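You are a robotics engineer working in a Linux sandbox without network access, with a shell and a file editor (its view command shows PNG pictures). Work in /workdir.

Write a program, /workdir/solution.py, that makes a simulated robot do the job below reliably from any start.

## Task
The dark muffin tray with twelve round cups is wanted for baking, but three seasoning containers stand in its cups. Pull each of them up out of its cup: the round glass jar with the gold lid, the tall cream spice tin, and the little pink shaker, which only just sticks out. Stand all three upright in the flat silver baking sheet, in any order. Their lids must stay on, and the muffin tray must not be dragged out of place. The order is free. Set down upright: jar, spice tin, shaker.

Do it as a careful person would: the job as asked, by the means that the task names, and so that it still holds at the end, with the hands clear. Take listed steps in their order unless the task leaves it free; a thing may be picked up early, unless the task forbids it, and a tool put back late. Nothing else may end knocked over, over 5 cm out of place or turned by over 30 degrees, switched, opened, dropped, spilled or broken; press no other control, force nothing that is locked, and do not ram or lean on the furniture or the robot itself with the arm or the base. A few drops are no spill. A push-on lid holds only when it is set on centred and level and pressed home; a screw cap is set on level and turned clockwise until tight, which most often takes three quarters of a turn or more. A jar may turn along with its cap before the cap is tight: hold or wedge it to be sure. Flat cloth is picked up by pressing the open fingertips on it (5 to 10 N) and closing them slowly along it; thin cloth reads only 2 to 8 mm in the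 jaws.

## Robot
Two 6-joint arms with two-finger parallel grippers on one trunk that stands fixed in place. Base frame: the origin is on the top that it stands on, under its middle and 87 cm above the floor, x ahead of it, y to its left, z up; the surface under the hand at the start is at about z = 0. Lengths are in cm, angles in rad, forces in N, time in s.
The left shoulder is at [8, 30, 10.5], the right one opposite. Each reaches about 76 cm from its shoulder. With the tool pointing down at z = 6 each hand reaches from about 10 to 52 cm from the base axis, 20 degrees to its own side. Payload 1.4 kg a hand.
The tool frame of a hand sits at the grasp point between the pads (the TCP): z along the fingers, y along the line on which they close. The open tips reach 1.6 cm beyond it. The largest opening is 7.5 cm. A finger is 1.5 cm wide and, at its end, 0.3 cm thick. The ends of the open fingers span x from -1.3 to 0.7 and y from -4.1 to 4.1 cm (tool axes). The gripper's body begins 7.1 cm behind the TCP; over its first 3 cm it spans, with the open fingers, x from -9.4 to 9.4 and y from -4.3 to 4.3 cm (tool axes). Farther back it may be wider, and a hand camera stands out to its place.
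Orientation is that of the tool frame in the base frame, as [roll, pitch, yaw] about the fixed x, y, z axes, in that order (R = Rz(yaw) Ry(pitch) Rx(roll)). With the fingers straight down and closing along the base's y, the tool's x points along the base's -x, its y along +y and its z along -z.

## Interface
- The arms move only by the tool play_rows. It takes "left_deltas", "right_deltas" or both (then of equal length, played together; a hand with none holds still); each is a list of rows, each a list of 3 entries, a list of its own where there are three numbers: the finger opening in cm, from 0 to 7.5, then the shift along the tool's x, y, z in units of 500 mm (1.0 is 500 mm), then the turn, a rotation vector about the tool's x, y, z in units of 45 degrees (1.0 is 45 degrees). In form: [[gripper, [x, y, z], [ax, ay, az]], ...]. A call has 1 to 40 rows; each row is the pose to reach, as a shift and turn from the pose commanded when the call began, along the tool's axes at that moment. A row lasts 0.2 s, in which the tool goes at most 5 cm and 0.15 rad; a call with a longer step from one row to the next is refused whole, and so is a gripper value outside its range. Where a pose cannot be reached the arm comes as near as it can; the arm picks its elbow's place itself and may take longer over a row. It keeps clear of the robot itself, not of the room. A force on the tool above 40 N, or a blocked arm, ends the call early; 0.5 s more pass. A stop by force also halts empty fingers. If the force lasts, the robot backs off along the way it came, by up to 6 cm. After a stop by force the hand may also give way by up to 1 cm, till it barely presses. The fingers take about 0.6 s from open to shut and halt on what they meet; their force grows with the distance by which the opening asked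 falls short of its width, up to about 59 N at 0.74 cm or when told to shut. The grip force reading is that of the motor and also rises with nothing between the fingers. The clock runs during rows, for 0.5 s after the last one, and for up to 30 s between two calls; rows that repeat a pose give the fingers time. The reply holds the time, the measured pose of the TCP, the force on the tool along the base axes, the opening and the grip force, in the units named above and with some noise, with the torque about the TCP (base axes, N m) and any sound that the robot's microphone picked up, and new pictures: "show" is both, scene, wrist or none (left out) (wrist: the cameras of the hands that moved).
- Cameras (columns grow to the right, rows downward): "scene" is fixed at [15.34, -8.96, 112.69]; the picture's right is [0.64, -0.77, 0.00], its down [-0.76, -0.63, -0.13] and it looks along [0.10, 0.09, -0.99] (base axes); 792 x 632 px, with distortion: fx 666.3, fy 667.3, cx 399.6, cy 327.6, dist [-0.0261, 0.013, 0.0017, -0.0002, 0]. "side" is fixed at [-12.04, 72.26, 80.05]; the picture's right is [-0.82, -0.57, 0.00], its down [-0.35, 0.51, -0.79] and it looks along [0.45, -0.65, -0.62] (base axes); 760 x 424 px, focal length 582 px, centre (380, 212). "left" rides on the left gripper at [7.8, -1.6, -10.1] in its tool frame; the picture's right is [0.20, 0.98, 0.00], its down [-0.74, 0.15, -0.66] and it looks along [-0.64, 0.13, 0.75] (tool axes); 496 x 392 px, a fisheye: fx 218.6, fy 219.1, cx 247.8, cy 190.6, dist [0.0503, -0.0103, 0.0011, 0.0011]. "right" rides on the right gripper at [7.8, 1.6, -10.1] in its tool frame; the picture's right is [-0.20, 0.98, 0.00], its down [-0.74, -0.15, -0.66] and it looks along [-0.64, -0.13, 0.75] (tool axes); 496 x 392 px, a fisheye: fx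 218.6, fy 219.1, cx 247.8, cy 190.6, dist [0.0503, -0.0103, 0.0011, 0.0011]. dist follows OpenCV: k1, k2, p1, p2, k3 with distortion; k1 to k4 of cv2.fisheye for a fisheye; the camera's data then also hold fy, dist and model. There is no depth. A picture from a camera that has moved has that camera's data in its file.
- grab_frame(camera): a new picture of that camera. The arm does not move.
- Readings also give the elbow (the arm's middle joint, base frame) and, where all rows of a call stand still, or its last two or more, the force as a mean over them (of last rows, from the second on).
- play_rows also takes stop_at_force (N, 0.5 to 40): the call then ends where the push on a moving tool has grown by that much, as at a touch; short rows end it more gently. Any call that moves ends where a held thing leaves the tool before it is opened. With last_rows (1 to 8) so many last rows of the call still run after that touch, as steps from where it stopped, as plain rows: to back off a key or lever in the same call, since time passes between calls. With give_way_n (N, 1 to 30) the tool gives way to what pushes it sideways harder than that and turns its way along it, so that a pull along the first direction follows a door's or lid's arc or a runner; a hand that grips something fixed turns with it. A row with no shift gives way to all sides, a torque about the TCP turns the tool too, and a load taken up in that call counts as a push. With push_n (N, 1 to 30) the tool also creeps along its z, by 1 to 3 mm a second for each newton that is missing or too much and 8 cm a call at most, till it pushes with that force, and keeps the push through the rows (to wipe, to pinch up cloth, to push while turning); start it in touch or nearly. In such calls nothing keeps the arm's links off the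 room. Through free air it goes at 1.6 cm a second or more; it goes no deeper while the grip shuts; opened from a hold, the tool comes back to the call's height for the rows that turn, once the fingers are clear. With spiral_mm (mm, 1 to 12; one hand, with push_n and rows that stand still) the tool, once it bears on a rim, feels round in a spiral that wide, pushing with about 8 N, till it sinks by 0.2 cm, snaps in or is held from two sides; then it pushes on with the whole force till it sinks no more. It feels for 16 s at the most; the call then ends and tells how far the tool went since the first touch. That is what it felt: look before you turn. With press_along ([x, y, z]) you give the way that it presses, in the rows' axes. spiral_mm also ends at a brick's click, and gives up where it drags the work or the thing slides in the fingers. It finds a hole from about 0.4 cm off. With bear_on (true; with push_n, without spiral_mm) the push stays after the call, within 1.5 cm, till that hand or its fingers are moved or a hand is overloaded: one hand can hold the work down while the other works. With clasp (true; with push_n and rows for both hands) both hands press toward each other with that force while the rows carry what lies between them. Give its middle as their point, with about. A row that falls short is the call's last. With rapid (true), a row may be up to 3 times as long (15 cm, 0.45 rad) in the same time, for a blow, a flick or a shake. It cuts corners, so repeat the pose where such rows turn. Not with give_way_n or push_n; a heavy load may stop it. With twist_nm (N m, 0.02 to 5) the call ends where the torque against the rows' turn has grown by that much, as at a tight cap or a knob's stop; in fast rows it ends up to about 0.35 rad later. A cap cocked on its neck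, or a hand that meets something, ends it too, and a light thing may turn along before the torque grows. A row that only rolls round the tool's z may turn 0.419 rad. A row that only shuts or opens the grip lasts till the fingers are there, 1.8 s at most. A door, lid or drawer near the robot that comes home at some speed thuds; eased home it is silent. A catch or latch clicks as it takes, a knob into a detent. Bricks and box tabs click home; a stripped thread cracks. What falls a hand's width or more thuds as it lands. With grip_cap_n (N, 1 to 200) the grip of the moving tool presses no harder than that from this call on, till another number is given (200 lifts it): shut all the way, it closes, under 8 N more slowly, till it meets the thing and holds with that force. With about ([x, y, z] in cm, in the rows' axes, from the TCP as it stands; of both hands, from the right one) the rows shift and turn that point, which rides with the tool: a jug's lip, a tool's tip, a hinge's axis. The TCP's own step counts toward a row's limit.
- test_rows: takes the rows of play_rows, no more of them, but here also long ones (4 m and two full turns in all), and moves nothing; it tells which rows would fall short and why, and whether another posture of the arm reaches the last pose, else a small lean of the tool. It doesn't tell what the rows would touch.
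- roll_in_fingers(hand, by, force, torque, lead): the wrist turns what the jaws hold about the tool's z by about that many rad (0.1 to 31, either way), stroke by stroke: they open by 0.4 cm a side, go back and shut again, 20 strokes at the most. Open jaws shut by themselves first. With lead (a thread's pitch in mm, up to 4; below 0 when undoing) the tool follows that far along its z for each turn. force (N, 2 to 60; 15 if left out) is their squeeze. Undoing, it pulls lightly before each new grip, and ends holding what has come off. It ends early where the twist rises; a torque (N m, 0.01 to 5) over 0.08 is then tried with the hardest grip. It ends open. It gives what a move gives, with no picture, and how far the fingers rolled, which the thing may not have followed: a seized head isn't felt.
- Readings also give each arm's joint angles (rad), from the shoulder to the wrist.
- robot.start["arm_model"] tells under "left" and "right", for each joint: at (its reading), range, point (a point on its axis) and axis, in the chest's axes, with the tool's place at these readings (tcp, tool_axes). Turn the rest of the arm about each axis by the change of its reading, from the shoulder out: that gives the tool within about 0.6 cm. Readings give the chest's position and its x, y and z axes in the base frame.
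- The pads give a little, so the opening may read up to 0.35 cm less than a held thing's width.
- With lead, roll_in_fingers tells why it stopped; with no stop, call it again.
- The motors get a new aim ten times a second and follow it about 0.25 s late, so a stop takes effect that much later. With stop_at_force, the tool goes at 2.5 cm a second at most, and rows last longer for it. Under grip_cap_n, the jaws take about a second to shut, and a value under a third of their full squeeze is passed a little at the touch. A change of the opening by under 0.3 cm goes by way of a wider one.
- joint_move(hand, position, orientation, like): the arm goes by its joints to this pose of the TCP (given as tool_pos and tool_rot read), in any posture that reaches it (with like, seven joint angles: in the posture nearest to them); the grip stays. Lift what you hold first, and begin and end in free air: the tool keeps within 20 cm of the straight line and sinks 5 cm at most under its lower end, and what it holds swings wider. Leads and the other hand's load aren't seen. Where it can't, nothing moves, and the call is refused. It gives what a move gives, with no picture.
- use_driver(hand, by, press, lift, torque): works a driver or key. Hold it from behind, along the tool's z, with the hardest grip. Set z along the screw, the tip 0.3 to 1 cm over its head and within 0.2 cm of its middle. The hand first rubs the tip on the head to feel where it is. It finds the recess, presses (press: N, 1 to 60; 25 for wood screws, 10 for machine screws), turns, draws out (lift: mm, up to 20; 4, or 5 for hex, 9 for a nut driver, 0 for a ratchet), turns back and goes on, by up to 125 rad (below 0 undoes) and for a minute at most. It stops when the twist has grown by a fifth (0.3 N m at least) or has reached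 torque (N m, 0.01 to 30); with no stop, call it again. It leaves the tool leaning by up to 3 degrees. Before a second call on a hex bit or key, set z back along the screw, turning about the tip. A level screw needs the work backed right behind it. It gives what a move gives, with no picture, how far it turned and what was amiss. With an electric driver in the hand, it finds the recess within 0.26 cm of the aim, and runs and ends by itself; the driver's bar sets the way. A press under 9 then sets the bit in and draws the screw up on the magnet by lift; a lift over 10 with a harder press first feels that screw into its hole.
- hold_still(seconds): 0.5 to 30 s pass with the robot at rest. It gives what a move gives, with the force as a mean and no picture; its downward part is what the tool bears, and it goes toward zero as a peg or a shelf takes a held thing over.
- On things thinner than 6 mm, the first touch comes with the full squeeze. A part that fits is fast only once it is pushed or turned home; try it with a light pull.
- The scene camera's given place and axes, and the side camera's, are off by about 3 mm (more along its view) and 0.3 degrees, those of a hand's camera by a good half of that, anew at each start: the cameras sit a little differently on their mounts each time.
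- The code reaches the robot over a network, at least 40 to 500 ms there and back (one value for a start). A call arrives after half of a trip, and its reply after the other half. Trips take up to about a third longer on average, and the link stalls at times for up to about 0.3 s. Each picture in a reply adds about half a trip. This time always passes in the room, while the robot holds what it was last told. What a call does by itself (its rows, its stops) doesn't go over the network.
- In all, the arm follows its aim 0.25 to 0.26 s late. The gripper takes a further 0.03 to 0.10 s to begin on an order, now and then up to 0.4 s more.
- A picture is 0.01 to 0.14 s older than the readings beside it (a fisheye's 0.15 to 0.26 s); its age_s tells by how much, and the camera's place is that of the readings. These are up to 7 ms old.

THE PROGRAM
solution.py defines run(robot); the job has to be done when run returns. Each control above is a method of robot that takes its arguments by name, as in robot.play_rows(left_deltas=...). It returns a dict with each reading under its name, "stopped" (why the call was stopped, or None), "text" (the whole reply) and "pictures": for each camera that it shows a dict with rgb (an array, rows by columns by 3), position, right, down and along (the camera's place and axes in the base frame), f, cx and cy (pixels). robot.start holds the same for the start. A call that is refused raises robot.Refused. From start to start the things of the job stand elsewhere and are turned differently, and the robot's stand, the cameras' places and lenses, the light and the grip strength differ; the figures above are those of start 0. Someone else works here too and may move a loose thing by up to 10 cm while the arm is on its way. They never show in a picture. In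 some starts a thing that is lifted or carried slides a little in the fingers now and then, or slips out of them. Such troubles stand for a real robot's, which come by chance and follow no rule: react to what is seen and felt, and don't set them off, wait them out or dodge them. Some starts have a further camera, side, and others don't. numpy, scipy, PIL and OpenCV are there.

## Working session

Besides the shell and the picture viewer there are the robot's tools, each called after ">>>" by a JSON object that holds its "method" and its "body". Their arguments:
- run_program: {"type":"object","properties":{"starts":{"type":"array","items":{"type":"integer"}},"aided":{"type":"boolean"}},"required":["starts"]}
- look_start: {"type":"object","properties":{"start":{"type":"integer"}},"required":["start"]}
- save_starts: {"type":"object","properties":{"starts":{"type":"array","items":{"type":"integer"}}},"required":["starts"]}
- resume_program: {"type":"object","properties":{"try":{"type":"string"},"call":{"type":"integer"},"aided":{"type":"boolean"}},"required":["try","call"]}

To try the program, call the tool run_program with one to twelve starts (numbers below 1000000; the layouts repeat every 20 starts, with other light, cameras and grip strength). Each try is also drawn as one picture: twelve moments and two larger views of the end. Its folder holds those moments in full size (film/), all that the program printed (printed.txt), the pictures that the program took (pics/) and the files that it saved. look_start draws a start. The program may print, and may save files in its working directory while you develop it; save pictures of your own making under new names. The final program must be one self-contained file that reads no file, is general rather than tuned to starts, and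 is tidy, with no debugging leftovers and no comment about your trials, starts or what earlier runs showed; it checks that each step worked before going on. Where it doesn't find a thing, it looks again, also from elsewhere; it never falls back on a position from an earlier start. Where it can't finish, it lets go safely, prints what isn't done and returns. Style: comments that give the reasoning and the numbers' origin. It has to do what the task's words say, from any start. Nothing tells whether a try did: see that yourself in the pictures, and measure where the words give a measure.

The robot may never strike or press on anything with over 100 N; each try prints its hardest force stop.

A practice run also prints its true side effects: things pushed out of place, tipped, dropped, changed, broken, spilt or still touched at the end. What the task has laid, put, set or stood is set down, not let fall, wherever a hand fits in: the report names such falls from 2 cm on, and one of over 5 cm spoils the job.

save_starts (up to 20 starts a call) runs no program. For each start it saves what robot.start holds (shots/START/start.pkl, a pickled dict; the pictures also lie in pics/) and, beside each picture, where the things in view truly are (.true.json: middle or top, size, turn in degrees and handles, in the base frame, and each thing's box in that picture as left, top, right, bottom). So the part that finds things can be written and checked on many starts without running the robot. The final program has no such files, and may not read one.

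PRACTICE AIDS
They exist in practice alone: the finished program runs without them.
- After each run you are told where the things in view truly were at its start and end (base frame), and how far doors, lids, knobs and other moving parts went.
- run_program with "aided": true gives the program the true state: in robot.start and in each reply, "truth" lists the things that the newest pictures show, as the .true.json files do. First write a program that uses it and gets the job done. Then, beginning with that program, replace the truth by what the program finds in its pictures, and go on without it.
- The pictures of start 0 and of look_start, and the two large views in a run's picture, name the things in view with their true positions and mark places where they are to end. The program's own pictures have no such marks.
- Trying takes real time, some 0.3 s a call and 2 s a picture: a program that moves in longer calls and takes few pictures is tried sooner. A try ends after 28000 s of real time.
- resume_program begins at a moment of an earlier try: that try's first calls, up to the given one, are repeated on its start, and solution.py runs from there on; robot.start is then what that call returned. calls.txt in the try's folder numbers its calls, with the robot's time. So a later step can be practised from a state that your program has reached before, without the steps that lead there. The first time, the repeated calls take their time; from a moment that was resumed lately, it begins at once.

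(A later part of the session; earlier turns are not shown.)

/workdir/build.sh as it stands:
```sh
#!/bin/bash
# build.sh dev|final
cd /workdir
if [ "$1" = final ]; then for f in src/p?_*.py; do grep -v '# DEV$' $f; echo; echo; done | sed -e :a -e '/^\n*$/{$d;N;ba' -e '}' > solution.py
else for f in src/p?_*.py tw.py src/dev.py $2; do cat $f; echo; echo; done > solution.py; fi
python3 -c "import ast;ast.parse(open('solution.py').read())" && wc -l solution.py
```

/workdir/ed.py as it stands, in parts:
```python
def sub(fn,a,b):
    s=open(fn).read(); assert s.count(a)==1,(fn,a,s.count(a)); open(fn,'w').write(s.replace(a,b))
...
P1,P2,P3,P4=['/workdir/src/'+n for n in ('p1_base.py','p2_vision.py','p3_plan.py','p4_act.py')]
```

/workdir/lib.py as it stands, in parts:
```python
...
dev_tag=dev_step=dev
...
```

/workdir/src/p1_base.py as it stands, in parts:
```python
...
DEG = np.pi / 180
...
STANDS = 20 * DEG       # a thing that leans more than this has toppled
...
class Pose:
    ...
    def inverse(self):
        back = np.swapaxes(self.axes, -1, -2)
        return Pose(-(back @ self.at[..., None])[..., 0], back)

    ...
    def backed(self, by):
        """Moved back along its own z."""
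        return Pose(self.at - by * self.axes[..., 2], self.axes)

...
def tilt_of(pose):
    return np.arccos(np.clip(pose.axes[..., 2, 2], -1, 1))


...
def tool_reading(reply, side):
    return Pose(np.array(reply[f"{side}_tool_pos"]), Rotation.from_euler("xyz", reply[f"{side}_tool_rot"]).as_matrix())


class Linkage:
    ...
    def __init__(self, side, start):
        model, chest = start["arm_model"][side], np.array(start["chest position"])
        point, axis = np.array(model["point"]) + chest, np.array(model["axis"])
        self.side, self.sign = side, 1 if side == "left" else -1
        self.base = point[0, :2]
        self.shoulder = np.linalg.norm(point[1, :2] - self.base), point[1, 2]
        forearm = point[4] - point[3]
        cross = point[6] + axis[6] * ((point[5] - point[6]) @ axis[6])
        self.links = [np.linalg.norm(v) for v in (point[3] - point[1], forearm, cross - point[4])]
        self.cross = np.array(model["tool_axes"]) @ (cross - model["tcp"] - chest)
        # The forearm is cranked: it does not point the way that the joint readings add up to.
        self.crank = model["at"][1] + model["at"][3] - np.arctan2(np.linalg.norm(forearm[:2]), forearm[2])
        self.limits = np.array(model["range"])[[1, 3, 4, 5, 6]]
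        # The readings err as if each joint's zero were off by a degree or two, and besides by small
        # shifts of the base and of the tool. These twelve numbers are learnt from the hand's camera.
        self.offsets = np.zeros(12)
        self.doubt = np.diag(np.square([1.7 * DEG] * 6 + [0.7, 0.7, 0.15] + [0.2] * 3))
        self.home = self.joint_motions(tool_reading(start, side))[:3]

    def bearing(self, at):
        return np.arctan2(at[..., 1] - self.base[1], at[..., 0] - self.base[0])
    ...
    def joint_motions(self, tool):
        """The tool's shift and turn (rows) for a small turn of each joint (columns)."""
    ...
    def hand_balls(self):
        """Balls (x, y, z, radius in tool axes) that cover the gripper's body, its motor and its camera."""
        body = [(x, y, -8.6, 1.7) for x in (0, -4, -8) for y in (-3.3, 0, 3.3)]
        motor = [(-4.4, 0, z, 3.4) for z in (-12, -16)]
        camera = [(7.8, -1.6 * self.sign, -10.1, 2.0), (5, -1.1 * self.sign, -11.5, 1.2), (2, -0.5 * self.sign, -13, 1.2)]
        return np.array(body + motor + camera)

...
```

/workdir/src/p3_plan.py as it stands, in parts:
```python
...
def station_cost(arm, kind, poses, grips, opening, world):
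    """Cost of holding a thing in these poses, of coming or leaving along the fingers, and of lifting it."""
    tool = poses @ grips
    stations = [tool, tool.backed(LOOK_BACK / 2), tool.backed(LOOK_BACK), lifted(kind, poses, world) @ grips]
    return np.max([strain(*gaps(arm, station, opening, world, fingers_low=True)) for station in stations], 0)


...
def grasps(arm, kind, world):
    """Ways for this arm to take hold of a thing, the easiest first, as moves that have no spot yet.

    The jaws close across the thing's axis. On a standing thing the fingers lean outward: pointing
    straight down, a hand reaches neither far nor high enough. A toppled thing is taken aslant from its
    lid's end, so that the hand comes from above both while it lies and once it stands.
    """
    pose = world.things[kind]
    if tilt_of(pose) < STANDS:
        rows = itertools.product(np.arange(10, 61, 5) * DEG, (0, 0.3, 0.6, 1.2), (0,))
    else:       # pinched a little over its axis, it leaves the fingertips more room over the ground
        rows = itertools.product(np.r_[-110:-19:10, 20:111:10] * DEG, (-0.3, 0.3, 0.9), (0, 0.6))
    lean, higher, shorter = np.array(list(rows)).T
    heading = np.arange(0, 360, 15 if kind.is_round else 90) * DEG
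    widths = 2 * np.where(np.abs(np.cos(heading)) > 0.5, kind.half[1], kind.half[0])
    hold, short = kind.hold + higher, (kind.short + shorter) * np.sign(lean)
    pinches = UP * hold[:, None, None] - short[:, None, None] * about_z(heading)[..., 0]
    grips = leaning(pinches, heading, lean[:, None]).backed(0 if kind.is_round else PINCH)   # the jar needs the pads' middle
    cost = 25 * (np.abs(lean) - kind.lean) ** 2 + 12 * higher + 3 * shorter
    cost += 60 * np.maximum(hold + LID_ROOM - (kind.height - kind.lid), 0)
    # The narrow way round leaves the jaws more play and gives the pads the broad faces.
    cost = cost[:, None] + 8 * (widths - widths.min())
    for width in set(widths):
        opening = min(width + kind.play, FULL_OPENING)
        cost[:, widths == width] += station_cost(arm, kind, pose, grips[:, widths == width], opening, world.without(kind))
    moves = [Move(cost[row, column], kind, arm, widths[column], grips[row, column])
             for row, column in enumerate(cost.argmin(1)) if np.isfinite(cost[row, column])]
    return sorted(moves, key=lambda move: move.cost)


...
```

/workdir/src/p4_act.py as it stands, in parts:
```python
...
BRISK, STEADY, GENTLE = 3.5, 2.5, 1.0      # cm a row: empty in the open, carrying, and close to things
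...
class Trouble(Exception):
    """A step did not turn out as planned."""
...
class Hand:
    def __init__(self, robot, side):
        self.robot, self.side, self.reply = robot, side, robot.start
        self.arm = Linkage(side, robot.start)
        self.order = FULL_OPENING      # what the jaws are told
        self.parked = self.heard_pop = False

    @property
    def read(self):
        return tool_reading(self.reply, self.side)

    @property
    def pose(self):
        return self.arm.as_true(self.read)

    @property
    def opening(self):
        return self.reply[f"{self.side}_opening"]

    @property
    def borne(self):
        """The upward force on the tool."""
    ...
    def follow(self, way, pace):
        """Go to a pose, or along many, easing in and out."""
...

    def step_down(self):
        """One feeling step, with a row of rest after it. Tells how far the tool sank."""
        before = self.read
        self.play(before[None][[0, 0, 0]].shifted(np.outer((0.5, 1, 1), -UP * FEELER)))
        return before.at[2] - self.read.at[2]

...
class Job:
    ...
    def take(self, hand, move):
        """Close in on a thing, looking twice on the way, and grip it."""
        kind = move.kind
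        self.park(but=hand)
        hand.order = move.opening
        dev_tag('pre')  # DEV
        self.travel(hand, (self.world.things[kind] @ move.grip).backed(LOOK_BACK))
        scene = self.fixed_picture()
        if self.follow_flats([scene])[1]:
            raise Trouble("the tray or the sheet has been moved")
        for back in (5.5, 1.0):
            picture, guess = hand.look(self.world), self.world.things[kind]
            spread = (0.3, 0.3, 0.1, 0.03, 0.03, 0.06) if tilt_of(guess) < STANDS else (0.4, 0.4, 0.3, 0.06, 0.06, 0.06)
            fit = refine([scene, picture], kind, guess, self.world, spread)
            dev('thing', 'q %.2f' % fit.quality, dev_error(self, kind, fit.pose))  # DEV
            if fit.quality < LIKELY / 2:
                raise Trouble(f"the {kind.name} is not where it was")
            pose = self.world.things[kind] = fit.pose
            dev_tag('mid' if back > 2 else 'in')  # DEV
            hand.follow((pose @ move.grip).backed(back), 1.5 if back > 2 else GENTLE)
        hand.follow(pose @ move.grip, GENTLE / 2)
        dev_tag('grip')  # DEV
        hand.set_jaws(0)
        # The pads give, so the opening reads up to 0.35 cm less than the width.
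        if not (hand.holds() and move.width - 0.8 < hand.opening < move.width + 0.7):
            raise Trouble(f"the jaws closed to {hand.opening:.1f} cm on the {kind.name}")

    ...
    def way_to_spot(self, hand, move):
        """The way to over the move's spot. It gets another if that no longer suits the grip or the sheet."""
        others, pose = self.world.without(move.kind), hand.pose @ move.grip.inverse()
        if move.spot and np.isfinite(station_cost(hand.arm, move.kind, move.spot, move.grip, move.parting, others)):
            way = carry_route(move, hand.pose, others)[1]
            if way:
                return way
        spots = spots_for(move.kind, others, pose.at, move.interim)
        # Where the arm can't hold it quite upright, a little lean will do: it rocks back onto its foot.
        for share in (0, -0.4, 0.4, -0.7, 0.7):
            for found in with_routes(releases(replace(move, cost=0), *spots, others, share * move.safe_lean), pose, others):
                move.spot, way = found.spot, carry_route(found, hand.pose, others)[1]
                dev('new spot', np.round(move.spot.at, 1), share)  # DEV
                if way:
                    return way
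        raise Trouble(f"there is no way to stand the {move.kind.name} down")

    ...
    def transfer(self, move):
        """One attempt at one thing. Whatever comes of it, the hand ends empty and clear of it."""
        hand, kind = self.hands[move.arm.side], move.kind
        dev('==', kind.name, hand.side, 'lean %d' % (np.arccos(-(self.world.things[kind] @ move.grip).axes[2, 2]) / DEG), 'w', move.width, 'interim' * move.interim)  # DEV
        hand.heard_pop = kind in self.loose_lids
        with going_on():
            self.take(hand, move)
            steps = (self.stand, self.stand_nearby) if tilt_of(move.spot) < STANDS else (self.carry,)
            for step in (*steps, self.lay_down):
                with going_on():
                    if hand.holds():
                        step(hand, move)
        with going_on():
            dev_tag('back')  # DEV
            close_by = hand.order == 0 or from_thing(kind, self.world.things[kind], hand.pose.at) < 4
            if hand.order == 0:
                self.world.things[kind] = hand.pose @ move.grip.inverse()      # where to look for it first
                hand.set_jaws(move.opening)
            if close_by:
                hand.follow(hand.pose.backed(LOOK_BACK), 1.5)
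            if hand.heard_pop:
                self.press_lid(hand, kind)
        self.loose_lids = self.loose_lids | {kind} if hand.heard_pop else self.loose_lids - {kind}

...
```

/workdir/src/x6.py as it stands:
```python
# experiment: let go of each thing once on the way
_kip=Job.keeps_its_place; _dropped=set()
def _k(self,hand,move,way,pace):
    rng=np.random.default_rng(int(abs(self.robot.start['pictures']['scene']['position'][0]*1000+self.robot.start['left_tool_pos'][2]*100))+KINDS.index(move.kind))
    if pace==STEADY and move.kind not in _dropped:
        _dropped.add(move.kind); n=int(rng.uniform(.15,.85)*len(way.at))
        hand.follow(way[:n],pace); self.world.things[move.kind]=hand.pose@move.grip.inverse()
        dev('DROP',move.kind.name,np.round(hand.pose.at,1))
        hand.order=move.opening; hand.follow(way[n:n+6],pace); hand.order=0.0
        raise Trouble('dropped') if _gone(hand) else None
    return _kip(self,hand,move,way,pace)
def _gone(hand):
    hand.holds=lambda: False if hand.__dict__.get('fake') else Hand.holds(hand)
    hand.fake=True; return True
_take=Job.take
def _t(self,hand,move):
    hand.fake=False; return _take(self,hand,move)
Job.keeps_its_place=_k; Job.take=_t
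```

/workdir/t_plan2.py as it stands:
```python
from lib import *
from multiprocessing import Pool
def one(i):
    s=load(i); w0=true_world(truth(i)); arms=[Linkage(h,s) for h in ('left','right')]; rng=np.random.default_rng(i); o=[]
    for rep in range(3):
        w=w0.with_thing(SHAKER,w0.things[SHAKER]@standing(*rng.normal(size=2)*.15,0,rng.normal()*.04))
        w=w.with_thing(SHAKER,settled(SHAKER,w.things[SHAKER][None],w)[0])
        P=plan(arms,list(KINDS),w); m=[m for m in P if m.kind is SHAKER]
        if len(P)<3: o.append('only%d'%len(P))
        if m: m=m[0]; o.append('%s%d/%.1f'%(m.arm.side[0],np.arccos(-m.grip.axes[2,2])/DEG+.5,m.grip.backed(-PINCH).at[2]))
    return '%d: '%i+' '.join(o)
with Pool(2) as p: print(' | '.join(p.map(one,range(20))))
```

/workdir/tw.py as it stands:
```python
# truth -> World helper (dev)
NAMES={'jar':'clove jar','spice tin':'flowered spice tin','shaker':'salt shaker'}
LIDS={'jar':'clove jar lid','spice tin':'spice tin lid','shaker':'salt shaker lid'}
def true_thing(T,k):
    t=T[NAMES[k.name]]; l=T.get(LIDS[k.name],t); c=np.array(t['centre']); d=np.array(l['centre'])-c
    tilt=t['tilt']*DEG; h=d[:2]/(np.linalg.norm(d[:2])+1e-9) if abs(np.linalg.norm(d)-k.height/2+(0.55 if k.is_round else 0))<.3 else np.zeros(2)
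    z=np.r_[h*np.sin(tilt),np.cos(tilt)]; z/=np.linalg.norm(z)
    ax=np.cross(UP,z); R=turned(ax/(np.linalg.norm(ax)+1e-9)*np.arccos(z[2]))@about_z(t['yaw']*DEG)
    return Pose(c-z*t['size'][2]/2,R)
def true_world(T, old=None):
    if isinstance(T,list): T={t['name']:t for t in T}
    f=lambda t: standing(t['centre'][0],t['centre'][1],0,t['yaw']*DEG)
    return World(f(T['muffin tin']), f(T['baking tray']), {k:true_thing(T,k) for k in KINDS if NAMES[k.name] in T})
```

View /workdir/v/z1.png

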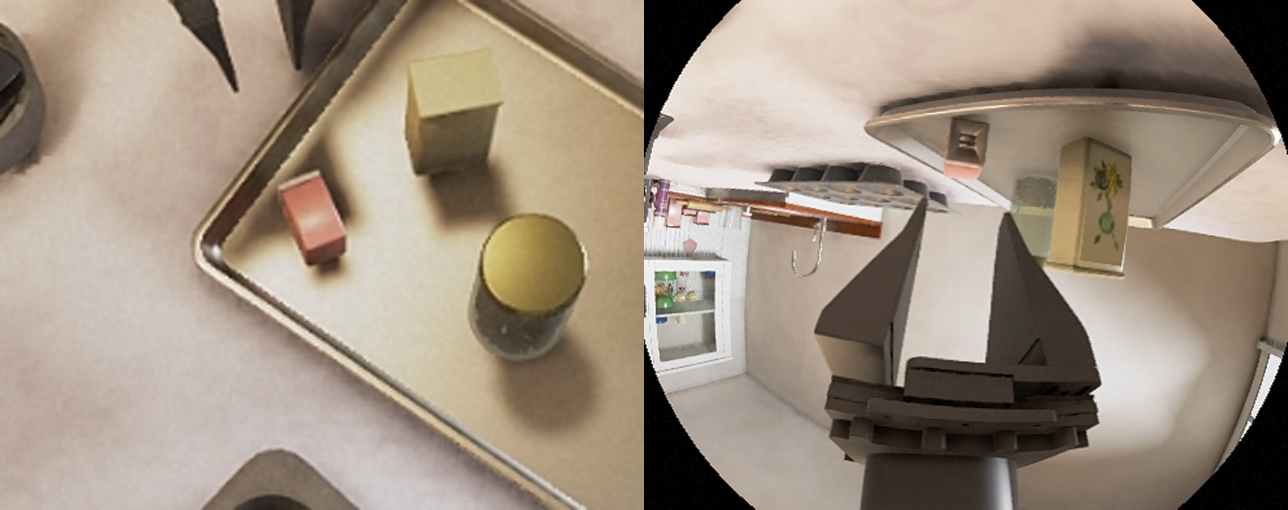

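```bash
cd /workdir && export OMP_NUM_THREADS=1; mkdir -p keep/src_024 && cp src/p?_*.py keep/src_024/ && python3 t_plan2.py > /tmp/before.txt; cat ed.py; cat > /tmp/e.py <<'E'
import sys; sys.path.insert(0,'/workdir')
from ed import *
sub(P1,"""        self.home = self.joint_motions(tool_reading(start, side))[:3]
""","""        self.home = self.joint_motions(tool_reading(start, side))[:3]
        self.tried = []       # the tool poses at which it has set out to grip something
""")
sub(P1,"""        body = [(x, y, -8.6, 1.7) for x in (0, -4, -8) for y in (-3.3, 0, 3.3)]
""","""        body = [(x, y, -8.6, 1.7) for x in (0, -4, -8) for y in (-3.3, 0, 3.3)]
        corners = [(-8.6, y, -7.2, 1.9) for y in (-3.3, 3.3)]
""")
sub(P1,"np.array(body + motor + camera)","np.array(body + corners + motor + camera)")
sub(P3,"""    for width in set(widths):
        opening""","""    for tried in arm.tried:       # if the thing is still there, that grip came to nothing, and a different one may do better
        apart = tried.inverse() @ pose @ grips
        cost += 8 * (np.linalg.norm(apart.at, axis=-1) < 3) * (apart.axes[..., 2, 2] > np.cos(12 * DEG))
    for width in set(widths):
        opening""")
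sub(P4,"""        hand.order = move.opening
        dev_tag('pre')""","""        hand.order = move.opening
        hand.arm.tried.append(self.world.things[kind] @ move.grip)
        dev_tag('pre')""")
sub(P4,"""            hand.follow((pose @ move.grip).backed(back), 1.5 if back > 2 else GENTLE)
        hand.follow(pose @ move.grip, GENTLE / 2)
""","""            hand.approach((pose @ move.grip).backed(back), 1.5 if back > 2 else GENTLE)
        hand.approach(pose @ move.grip, GENTLE / 2)
""")
sub(P4,"""    def step_down(self):
""","""    def approach(self, goal, pace):
        """Go to a pose low down that should be free. Friction alone reads as a push of 6 N at most."""
        self.follow(goal, pace)
        if self.borne > 12:
            raise Trouble(f"the {self.side} hand has come down on something")

    def step_down(self):
""")
sub(P4,"""        if move.spot and np.isfinite(station_cost(hand.arm, move.kind, move.spot, move.grip, move.parting, others)):
""","""        if move.spot and (move.only_turns or
                          np.isfinite(station_cost(hand.arm, move.kind, move.spot, move.grip, move.parting, others))):
""")
sub(P4,"""            steps = (self.stand, self.stand_nearby) if tilt_of(move.spot) < STANDS else (self.carry,)
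""","""            steps = (self.carry,) if move.only_turns else (self.stand, self.stand_nearby)
""")
sub(P3,"""    @property
    def opening(self):
""","""    @property
    def only_turns(self):
        return tilt_of(self.spot) > STANDS

    @property
    def opening(self):
""")
E
python3 /tmp/e.py && python3 t_plan2.py > /tmp/after.txt; diff <(tr '|' '\n' < /tmp/before.txt) <(tr '|' '\n' < /tmp/after.txt); cat t_plan.py | head -30
```

```text
def sub(fn,a,b):
    s=open(fn).read(); assert s.count(a)==1,(fn,a,s.count(a)); open(fn,'w').write(s.replace(a,b))
def between(fn,a,b,new):
    s=open(fn).read(); i=s.index(a); j=s.index(b,i) if b else len(s); open(fn,'w').write(s[:i]+new+s[j:])
P1,P2,P3,P4=['/workdir/src/'+n for n in ('p1_base.py','p2_vision.py','p3_plan.py','p4_act.py')]
1,20d0
< 0: l15/1.7 l15/1.7 l10/1.7 
<  1: l15/1.7 l15/2.0 l15/1.7 
<  2: l20/1.7 l20/1.7 l20/1.7 
<  3: l10/1.7 l10/1.7 l10/2.0 
<  4: l20/1.7 l15/1.7 l10/1.7 
<  5: r25/2.0 r15/1.7 r25/1.7 
<  6: l10/1.7 l20/1.7 l15/1.7 
<  7: l20/1.7 l20/1.7 l15/1.7 
<  8: l30/2.0 l15/2.3 l25/1.7 
<  9: r15/1.7 r20/1.7 r15/1.7 
<  10: l15/1.7 l15/1.7 l15/1.7 
<  11: r15/1.7 r15/1.7 r15/1.7 
<  12: l20/1.7 l15/1.7 l20/2.0 
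<  13: r10/1.7 r15/1.7 r10/1.7 
<  14: l10/1.7 l30/1.7 l15/1.7 
<  15: r15/2.0 r15/1.7 r15/2.0 
<  16: l15/1.7 l10/1.7 l15/1.7 
<  17: r25/1.7 r10/1.7 r20/1.7 
<  18: l20/1.7 l20/2.3 r25/1.7 
<  19: r20/1.7 l25/1.7 r20/1.7
from lib import *
from multiprocessing import Pool
def one(i):
    s=load(i); w=true_world(truth(i)); arms=[Linkage(h,s) for h in ('left','right')]
    o=[]; left=list(KINDS); ts=[]
    while left:
        t=time.process_time(); P=plan(arms,left,w); ts.append(time.process_time()-t)
        if not P: o.append('NONE'); break
        m=P[0]; k=m.kind; g=w.things[k]@m.grip; z=g.axes[:,2]; a=lifted(k,w.things[k],w)@m.grip
        c,r=carry_route(m,a,w.without(k)); gp=gaps(m.arm,r,m.width,w.without(k))[2].min(); g0=gaps(m.arm,g,m.opening,w.without(k),True)
        o.append('%s %s c%.0f/%.0f ln%.0f z%.1f w%.1f h%.0f L%.0f g%.1f/%.1f'%(k.name[:3],m.arm.side[0],m.cost,c,np.arccos(-z[2])/DEG,m.grip.backed(0 if k.is_round else -PINCH).at[2],m.width,(r@m.grip.inverse()).at[:,2].max(),np.linalg.norm(np.diff(r.at,axis=0),axis=1).sum(),g0[2],gp))
        w=w.with_thing(k,m.spot); left.remove(k)
    return '%d %.0fs '%(i,ts[0])+' | '.join(o)
with Pool(4) as p: print('\n'.join(p.map(one,range(20))))  File "/tmp/e.py", line 28
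    ""","""    def approach(self, goal, pace):
        ^^^^^^^^^^^^^^^^^^^^^^^^^^^^^^^^^^^^^^
SyntaxError: invalid syntax. Perhaps you forgot a comma?
bash: /tmp/after.txt: No such file or directory
```

```bash
cd /workdir && export OMP_NUM_THREADS=1; python3 t_plan.py > /tmp/plan_before.txt; python3 - <<'E'
s=open('/tmp/e.py').read()
a=s.index('sub(P4,"""    def step_down'); b=s.index('sub(P4,"""        if move.spot and np')
s=s[:a]+"""sub(P4,'''    def step_down(self):
''','''    def approach(self, goal, pace):
        \"\"\"Go to a pose low down that should be free. Friction alone reads as a push of 6 N at most.\"\"\"
        self.follow(goal, pace)
        if self.borne > 12:
            raise Trouble(f"the {self.side} hand has come down on something")

    def step_down(self):
''')
"""+s[b:]
open('/tmp/e.py','w').write(s)
E
python3 /tmp/e.py && python3 t_plan2.py > /tmp/after.txt; diff <(tr '|' '\n' < /tmp/before.txt) <(tr '|' '\n' < /tmp/after.txt);  python3 t_plan.py > /tmp/plan_after.txt; diff <(sed 's/ [0-9]*s / /' /tmp/plan_before.txt) <(sed 's/ [0-9]*s / /' /tmp/plan_after.txt) | cut -c1-200
```

```text
Still running in the background as job /tmp/bash_jobs.1000/f933533f9364 (pid 9103).
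```

```bash
cd /workdir; cat /tmp/bash_jobs.1000/f933533f9364/stdout /tmp/bash_jobs.1000/f933533f9364/stderr; diff -r keep/src_024 src | grep -v '^Only' | cut -c1-160
```

```text
1c1
< 0: l15/1.7 l15/1.7 l10/1.7 
---
> 0: l25/1.7 l25/1.7 l10/1.7 
3c3
<  2: l20/1.7 l20/1.7 l20/1.7 
---
>  2: r15/1.7 r15/1.7 r15/1.7 
6,7c6,7
<  5: r25/2.0 r15/1.7 r25/1.7 
<  6: l10/1.7 l20/1.7 l15/1.7 
---
>  5: r15/2.0 r15/1.7 r15/1.7 
>  6: l10/1.7 l20/1.7 l10/1.7 
9c9
<  8: l30/2.0 l15/2.3 l25/1.7 
---
>  8: l30/2.0 l15/2.3 l20/1.7 
11c11
<  10: l15/1.7 l15/1.7 l15/1.7 
---
>  10: l15/1.7 l10/1.7 l10/1.7 
14c14
<  13: r10/1.7 r15/1.7 r10/1.7 
---
>  13: r10/1.7 r10/1.7 r10/1.7 
19,20c19,20
<  18: l20/1.7 l20/2.3 r25/1.7 
<  19: r20/1.7 l25/1.7 r20/1.7
---
>  18: l15/1.7 l20/2.3 l20/1.7 
>  19: r15/1.7 l25/1.7 r15/1.7
3c3
< 2 spi l c4/4 ln30 z3.2 w3.5 h6 L40 g7.2/5.3 | jar l c7/3 ln48 z5.0 w6.2 h6 L32 g4.3/4.1 | sha l c7/2 ln20 z1.7 w2.8 h6 L18 g5.0/3.8
---
> 2 spi l c4/3 ln30 z3.2 w3.5 h6 L34 g7.2/5.3 | jar r c6/4 ln42 z5.0 w6.2 h6 L44 g3.3/4.7 | sha r c9/3 ln15 z1.7 w2.8 h6 L23 g5.9/3.7
5,6c5,6
< 4 jar r c4/3 ln37 z5.0 w6.2 h6 L32 g7.8/6.1 | spi r c7/4 ln40 z3.2 w3.5 h6 L38 g4.8/4.0 | sha l c17/15 ln20 z1.7 w2.8 h14 L41 g5.0/3.7
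< 5 spi r c6/5 ln20 z3.2 w3.5 h6 L45 g2.7/3.5 | jar l c11/8 ln44 z5.0 w6.2 h6 L60 g5.1/4.4 | sha r c9/3 ln25 z1.7 w2.8 h6 L26 g4.0/3.8
---
> 4 jar r c4/3 ln37 z5.0 w6.2 h6 L32 g7.8/6.1 | spi r c7/4 ln40 z3.2 w3.5 h6 L38 g4.8/4.0 | sha l c18/15 ln20 z1.7 w2.8 h14 L41 g5.0/3.5
> 5 sha r c11/3 ln15 z1.7 w2.8 h6 L25 g2.6/3.7 | jar l c5/5 ln44 z5.0 w6.2 h6 L50 g5.1/5.5 | spi r c6/4 ln30 z3.2 w3.5 h6 L44 g7.0/5.3
8c8
< 7 jar l c12/11 ln44 z5.0 w6.2 h8 L51 g5.1/6.6 | spi r c11/4 ln35 z3.2 w3.5 h6 L41 g5.9/5.4 | sha l c5/3 ln20 z1.7 w2.8 h6 L34 g5.0/3.8
---
> 7 jar l c12/11 ln44 z5.0 w6.2 h8 L51 g5.1/6.6 | spi r c11/4 ln35 z3.2 w3.5 h6 L41 g5.9/5.4 | sha l c6/4 ln20 z1.7 w2.8 h6 L34 g5.0/3.5
11c11
< 10 spi l c6/5 ln30 z3.2 w3.5 h6 L50 g5.0/4.3 | jar l c9/6 ln32 z5.0 w6.2 h6 L64 g5.3/4.3 | sha l c5/2 ln15 z1.7 w2.8 h6 L18 g5.9/3.8
---
> 10 spi l c6/5 ln30 z3.2 w3.5 h6 L50 g5.0/4.3 | jar l c9/6 ln32 z5.0 w6.2 h6 L64 g5.3/4.3 | sha l c5/2 ln10 z1.7 w2.8 h6 L19 g6.8/3.8
13,14c13,14
< 12 jar r c3/3 ln42 z5.0 w6.2 h6 L33 g7.8/6.5 | spi r c8/4 ln40 z3.2 w3.5 h6 L42 g4.8/4.5 | sha r c6/2 ln20 z1.7 w2.8 h6 L17 g5.0/3.8
< 13 spi r c5/4 ln20 z3.2 w3.5 h6 L37 g2.7/3.6 | sha r c6/2 ln10 z1.7 w2.8 h6 L17 g3.2/3.8 | jar l c6/5 ln50 z5.0 w6.2 h6 L45 g3.6/4.3
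---
> 12 jar r c3/3 ln42 z5.0 w6.2 h6 L33 g7.8/6.5 | spi r c8/4 ln40 z3.2 w3.5 h6 L42 g4.8/4.5 | sha r c6/2 ln25 z1.7 w2.8 h6 L17 g4.0/3.8
> 13 jar l c8/7 ln50 z5.0 w6.2 h6 L55 g3.6/4.3 | spi r c4/4 ln30 z3.2 w3.5 h6 L36 g7.0/5.3 | sha r c7/2 ln20 z1.7 w2.8 h6 L17 g5.0/3.8
18,19c18,19
< 17 spi l c12/10 ln25 z3.2 w3.5 h8 L40 g5.1/4.6 | jar r c7/5 ln46 z5.0 w6.2 h6 L53 g3.2/3.8 | sha r c6/4 ln25 z1.7 w2.8 h6 L30 g4.0/3.2
< 18 jar r c4/4 ln42 z5.0 w6.2 h6 L38 g7.8/6.6 | spi r c13/5 ln25 z3.2 w3.5 h6 L43 g8.0/4.7 | sha l c5/3 ln15 z1.7 w2.8 h6 L33 g5.9/3.8
---
> 17 spi l c12/10 ln25 z3.2 w3.5 h8 L40 g5.1/4.6 | jar r c7/5 ln46 z5.0 w6.2 h6 L53 g3.2/3.8 | sha r c6/4 ln25 z1.7 w2.8 h6 L30 g4.0/3.3
> 18 jar r c4/4 ln42 z5.0 w6.2 h6 L38 g7.8/6.6 | spi r c12/5 ln30 z3.2 w3.5 h6 L43 g7.0/5.1 | sha l c5/3 ln15 z1.7 w2.8 h6 L33 g5.9/3.8
diff -r keep/src_024/p1_base.py src/p1_base.py
273a274
>         self.tried = []       # the tool poses at which it has set out to grip something
347a349
>         corners = [(-8.6, y, -7.2, 1.9) for y in (-3.3, 3.3)]
350c352
<         return np.array(body + motor + camera)
---
>         return np.array(body + corners + motor + camera)
diff -r keep/src_024/p3_plan.py src/p3_plan.py
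118a119,122
>     def only_turns(self):
>         return tilt_of(self.spot) > STANDS
> 
>     @property
158a163,165
>     for tried in arm.tried:       # if the thing is still there, that grip came to nothing, and a different one may do better
>         apart = tried.inverse() @ pose @ grips
>         cost += 8 * (np.linalg.norm(apart.at, axis=-1) < 3) * (apart.axes[..., 2, 2] > np.cos(12 * DEG))
diff -r keep/src_024/p4_act.py src/p4_act.py
87a88,93
>     def approach(self, goal, pace):
>         """Go to a pose low down that should be free. Friction alone reads as a push of 6 N at most."""
>         self.follow(goal, pace)
>         if self.borne > 12:
>             raise Trouble(f"the {self.side} hand has come down on something")
> 
272a279
>         hand.arm.tried.append(self.world.things[kind] @ move.grip)
287,288c294,295
<             hand.follow((pose @ move.grip).backed(back), 1.5 if back > 2 else GENTLE)
<         hand.follow(pose @ move.grip, GENTLE / 2)
---
>             hand.approach((pose @ move.grip).backed(back), 1.5 if back > 2 else GENTLE)
>         hand.approach(pose @ move.grip, GENTLE / 2)
309c316,317
<         if move.spot and np.isfinite(station_cost(hand.arm, move.kind, move.spot, move.grip, move.parting, others)):
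---
>         if move.spot and (move.only_turns or
>                           np.isfinite(station_cost(hand.arm, move.kind, move.spot, move.grip, move.parting, others))):
410c418
<             steps = (self.stand, self.stand_nearby) if tilt_of(move.spot) < STANDS else (self.carry,)
---
>             steps = (self.carry,) if move.only_turns else (self.stand, self.stand_nearby)
```

```bash
cd /workdir && grep -c NONE /tmp/plan_after.txt; grep -c only /tmp/after.txt; wc -l /tmp/plan_after.txt; ./build.sh dev src/x6.py
```

```text
0
0
20 /tmp/plan_after.txt
1821 solution.py
```

>>> {"method": "run_program", "body": {"starts": [131,133,134,135,136,137], "aided": true}}

```text
start 131: the program ran to its end; ended at 652 s after 185 calls; force stops 0; side effects: none; picture: runs/026_start131/film.png
truly, at the start (base frame, cm): clove jar middle [35.1, -16.0, 7.9], turned 180.0 degrees; baking sheet top [34.9, 17.8, 0.4], turned 8.0 degrees; flowered spice tin middle [51.6, -24.0, 7.5], turned -180.0 degrees; salt shaker middle [43.3, -8.0, 2.5], turned 180.0 degrees; spice tin lid middle [51.6, -24.0, 12.4], turned -180.0 degrees; clove jar lid middle [35.3, -16.0, 12.4], turned 180.0 degrees; muffin tin middle [43.3, -20.0, 1.6], turned -90.0 degrees; baking tray middle [34.9, 17.8, 0.9], turned 8.0 degrees; salt shaker lid middle [43.3, -8.0, 4.9], turned 180.0 degrees
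truly, at the end (base frame, cm): clove jar middle [31.5, 17.5, 5.3], turned 54.0 degrees; baking sheet top [34.9, 17.8, 0.4], turned 8.0 degrees; flowered spice tin middle [23.9, 9.4, 5.0], turned -9.0 degrees; salt shaker middle [40.9, 21.4, 2.5], turned 104.0 degrees
Trouble: dropped.
Trouble: dropped.
Trouble: dropped.

start 133: the program ran to its end; ended at 899 s after 233 calls; force stops 0; side effects: salt pot tipped; salt pot/cap was pushed out of place; salt pot/cap came off; picture: runs/026_start133/film.png
truly, at the start (base frame, cm): clove jar middle [21.8, -31.0, 7.9], turned 180.0 degrees; baking sheet top [46.0, 1.1, 0.4], turned -179.0 degrees; flowered spice tin middle [38.3, -39.0, 7.5], turned -180.0 degrees; salt shaker middle [30.0, -23.0, 2.5], turned 180.0 degrees; spice tin lid middle [38.3, -39.0, 12.4], turned -180.0 degrees; salt shaker lid middle [30.0, -23.0, 4.9], turned 180.0 degrees; muffin tin middle [30.0, -35.0, 1.6], turned -90.0 degrees; clove jar lid middle [22.0, -31.0, 12.4], turned 180.0 degrees; baking tray middle [46.0, 1.1, 0.9], turned -179.0 degrees
truly, at the end (base frame, cm): clove jar middle [36.1, 2.7, 5.3], turned 75.0 degrees; baking sheet top [46.0, 1.1, 0.4], turned -179.0 degrees; flowered spice tin middle [48.5, -4.0, 5.0], turned 80.0 degrees; salt shaker middle [20.0, -3.5, 1.7], turned -44.0 degrees; muffin tin middle [30.0, -35.0, 1.6], turned -90.0 degrees
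Trouble: dropped.
Trouble: dropped.
Trouble: dropped.
Trouble: the lid of the shaker can't be pressed.
Trouble: the left hand has no free way.
Trouble: the lid of the shaker can't be pressed.
Trouble: the shaker is not where it was.
Trouble: the lid of the shaker can't be pressed.
Trouble: the shaker is not where it was.
Trouble: the lid of the shaker can't be pressed.
Not done: the shaker does not stand on the baking sheet.
Not done: the lid of the shaker has come loose.

start 134: the program ran to its end; ended at 568 s after 162 calls; force stops 0; side effects: flower tin tipped; picture: runs/026_start134/film.png
truly, at the start (base frame, cm): clove jar middle [25.5, -11.0, 7.9], turned 180.0 degrees; baking sheet top [38.5, 30.2, 0.4], turned -36.0 degrees; flowered spice tin middle [42.0, -19.0, 7.5], turned -180.0 degrees; salt shaker middle [33.7, -3.0, 2.5], turned 180.0 degrees; spice tin lid middle [42.0, -19.0, 12.4], turned -180.0 degrees; baking tray middle [38.5, 30.2, 0.9], turned -36.0 degrees; muffin tin middle [33.7, -15.0, 1.6], turned -90.0 degrees; clove jar lid middle [25.7, -11.0, 12.4], turned 180.0 degrees; salt shaker lid middle [33.7, -3.0, 4.9], turned 180.0 degrees
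truly, at the end (base frame, cm): clove jar middle [37.3, 31.1, 5.3], turned -122.0 degrees; baking sheet top [38.5, 30.2, 0.4], turned -36.0 degrees; flowered spice tin middle [40.5, -2.6, 5.6], turned 173.0 degrees; salt shaker middle [26.2, 31.8, 2.5], turned -115.0 degrees; salt shaker lid middle [26.2, 31.8, 4.9], turned -115.0 degrees; clove jar lid middle [37.3, 31.1, 9.8], turned -122.0 degrees
Trouble: dropped.
Trouble: dropped.
Trouble: the spice tin is not where it was.
Trouble: the spice tin is not where it was.
Trouble: the spice tin is not where it was.
Trouble: the spice tin is not where it was.
Trouble: dropped.
Not done: the spice tin does not stand on the baking sheet.

start 135: the program ran to its end; ended at 735 s after 185 calls; force stops 0; side effects: none; picture: runs/026_start135/film.png
truly, at the start (base frame, cm): clove jar middle [21.8, -24.9, 7.9], turned 180.0 degrees; baking sheet top [32.8, 20.8, 0.4], turned -117.0 degrees; flowered spice tin middle [38.3, -32.9, 7.5], turned -180.0 degrees; salt shaker middle [30.0, -16.9, 2.5], turned 180.0 degrees; spice tin lid middle [38.3, -32.9, 12.4], turned -180.0 degrees; salt shaker lid middle [30.0, -16.9, 4.9], turned 180.0 degrees; muffin tin middle [30.0, -28.9, 1.6], turned -90.0 degrees; baking tray middle [32.8, 20.8, 0.9], turned -117.0 degrees; clove jar lid middle [22.0, -24.9, 12.4], turned 180.0 degrees
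truly, at the end (base frame, cm): clove jar middle [30.6, 16.4, 5.3], turned 14.0 degrees; baking sheet top [32.8, 21.1, 0.4], turned -117.0 degrees; flowered spice tin middle [21.0, 12.9, 5.0], turned 87.0 degrees; salt shaker middle [33.4, 6.1, 2.5], turned -149.0 degrees; muffin tin middle [30.0, -28.9, 1.6], turned -90.0 degrees
Trouble: dropped.
Trouble: dropped.
Trouble: dropped.
Trouble: a move was refused: row 1 steps farther than a row can; nothing moved.

start 136: the program ran to its end; ended at 534 s after 168 calls; force stops 0; side effects: none; picture: runs/026_start136/film.png
truly, at the start (base frame, cm): clove jar middle [26.0, -11.0, 7.9], turned 180.0 degrees; baking sheet top [28.7, 28.7, 0.4], turned -96.0 degrees; flowered spice tin middle [42.5, -19.0, 7.5], turned -180.0 degrees; salt shaker middle [34.2, -3.0, 2.5], turned 180.0 degrees; spice tin lid middle [42.5, -19.0, 12.4], turned -180.0 degrees; baking tray middle [28.7, 28.7, 0.9], turned -96.0 degrees; muffin tin middle [34.2, -15.0, 1.6], turned -90.0 degrees; clove jar lid middle [26.2, -11.0, 12.4], turned 180.0 degrees; salt shaker lid middle [34.2, -3.0, 4.9], turned 180.0 degrees
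truly, at the end (base frame, cm): clove jar middle [24.1, 24.2, 5.3], turned -108.0 degrees; baking sheet top [28.7, 28.7, 0.4], turned -96.0 degrees; flowered spice tin middle [33.6, 29.7, 5.0], turned 107.0 degrees; salt shaker middle [33.0, 16.4, 2.5], turned -151.0 degrees; spice tin lid middle [33.6, 29.7, 9.8], turned 107.0 degrees; clove jar lid middle [24.1, 24.2, 9.8], turned -108.0 degrees; baking tray middle [28.7, 28.7, 0.9], turned -96.0 degrees
Trouble: dropped.
Trouble: dropped.
Trouble: dropped.
Trouble: the shaker is not where it was.

start 137: the program ran to its end; ended at 1221 s after 228 calls; force stops 0; side effects: flower tin tipped; picture: runs/026_start137/film.png
truly, at the start (base frame, cm): clove jar middle [38.7, 11.0, 7.9], turned 0.0 degrees; baking sheet top [36.8, -28.6, 0.4], turned 136.0 degrees; flowered spice tin middle [22.2, 19.0, 7.5], turned 0.0 degrees; salt shaker middle [30.5, 3.0, 2.5], turned 0.0 degrees; baking tray middle [36.8, -28.6, 0.9], turned 136.0 degrees; clove jar lid middle [38.5, 11.0, 12.4], turned 0.0 degrees; spice tin lid middle [22.2, 19.0, 12.4], turned 0.0 degrees; muffin tin middle [30.5, 15.0, 1.6], turned 90.0 degrees; salt shaker lid middle [30.5, 3.0, 4.9], turned 0.0 degrees
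truly, at the end (base frame, cm): clove jar middle [39.1, 5.6, 8.1], turned -31.0 degrees; baking sheet top [36.8, -28.6, 0.4], turned 136.0 degrees; flowered spice tin middle [20.1, 8.5, 5.1], turned 11.0 degrees; salt shaker middle [32.4, -17.0, 2.5], turned 9.0 degrees
Trouble: dropped.
Trouble: dropped.
Trouble: the jar is not where it was.
Trouble: the jar is not where it was.
Trouble: the jar is not where it was.
Trouble: the jar is not where it was.
Trouble: the spice tin is not where it was.
Trouble: the spice tin is not where it was.
Trouble: the spice tin is not where it was.
Trouble: the spice tin is not where it was.
Trouble: dropped.
Not done: the jar does not stand on the baking sheet.
Not done: the spice tin does not stand on the baking sheet.
```

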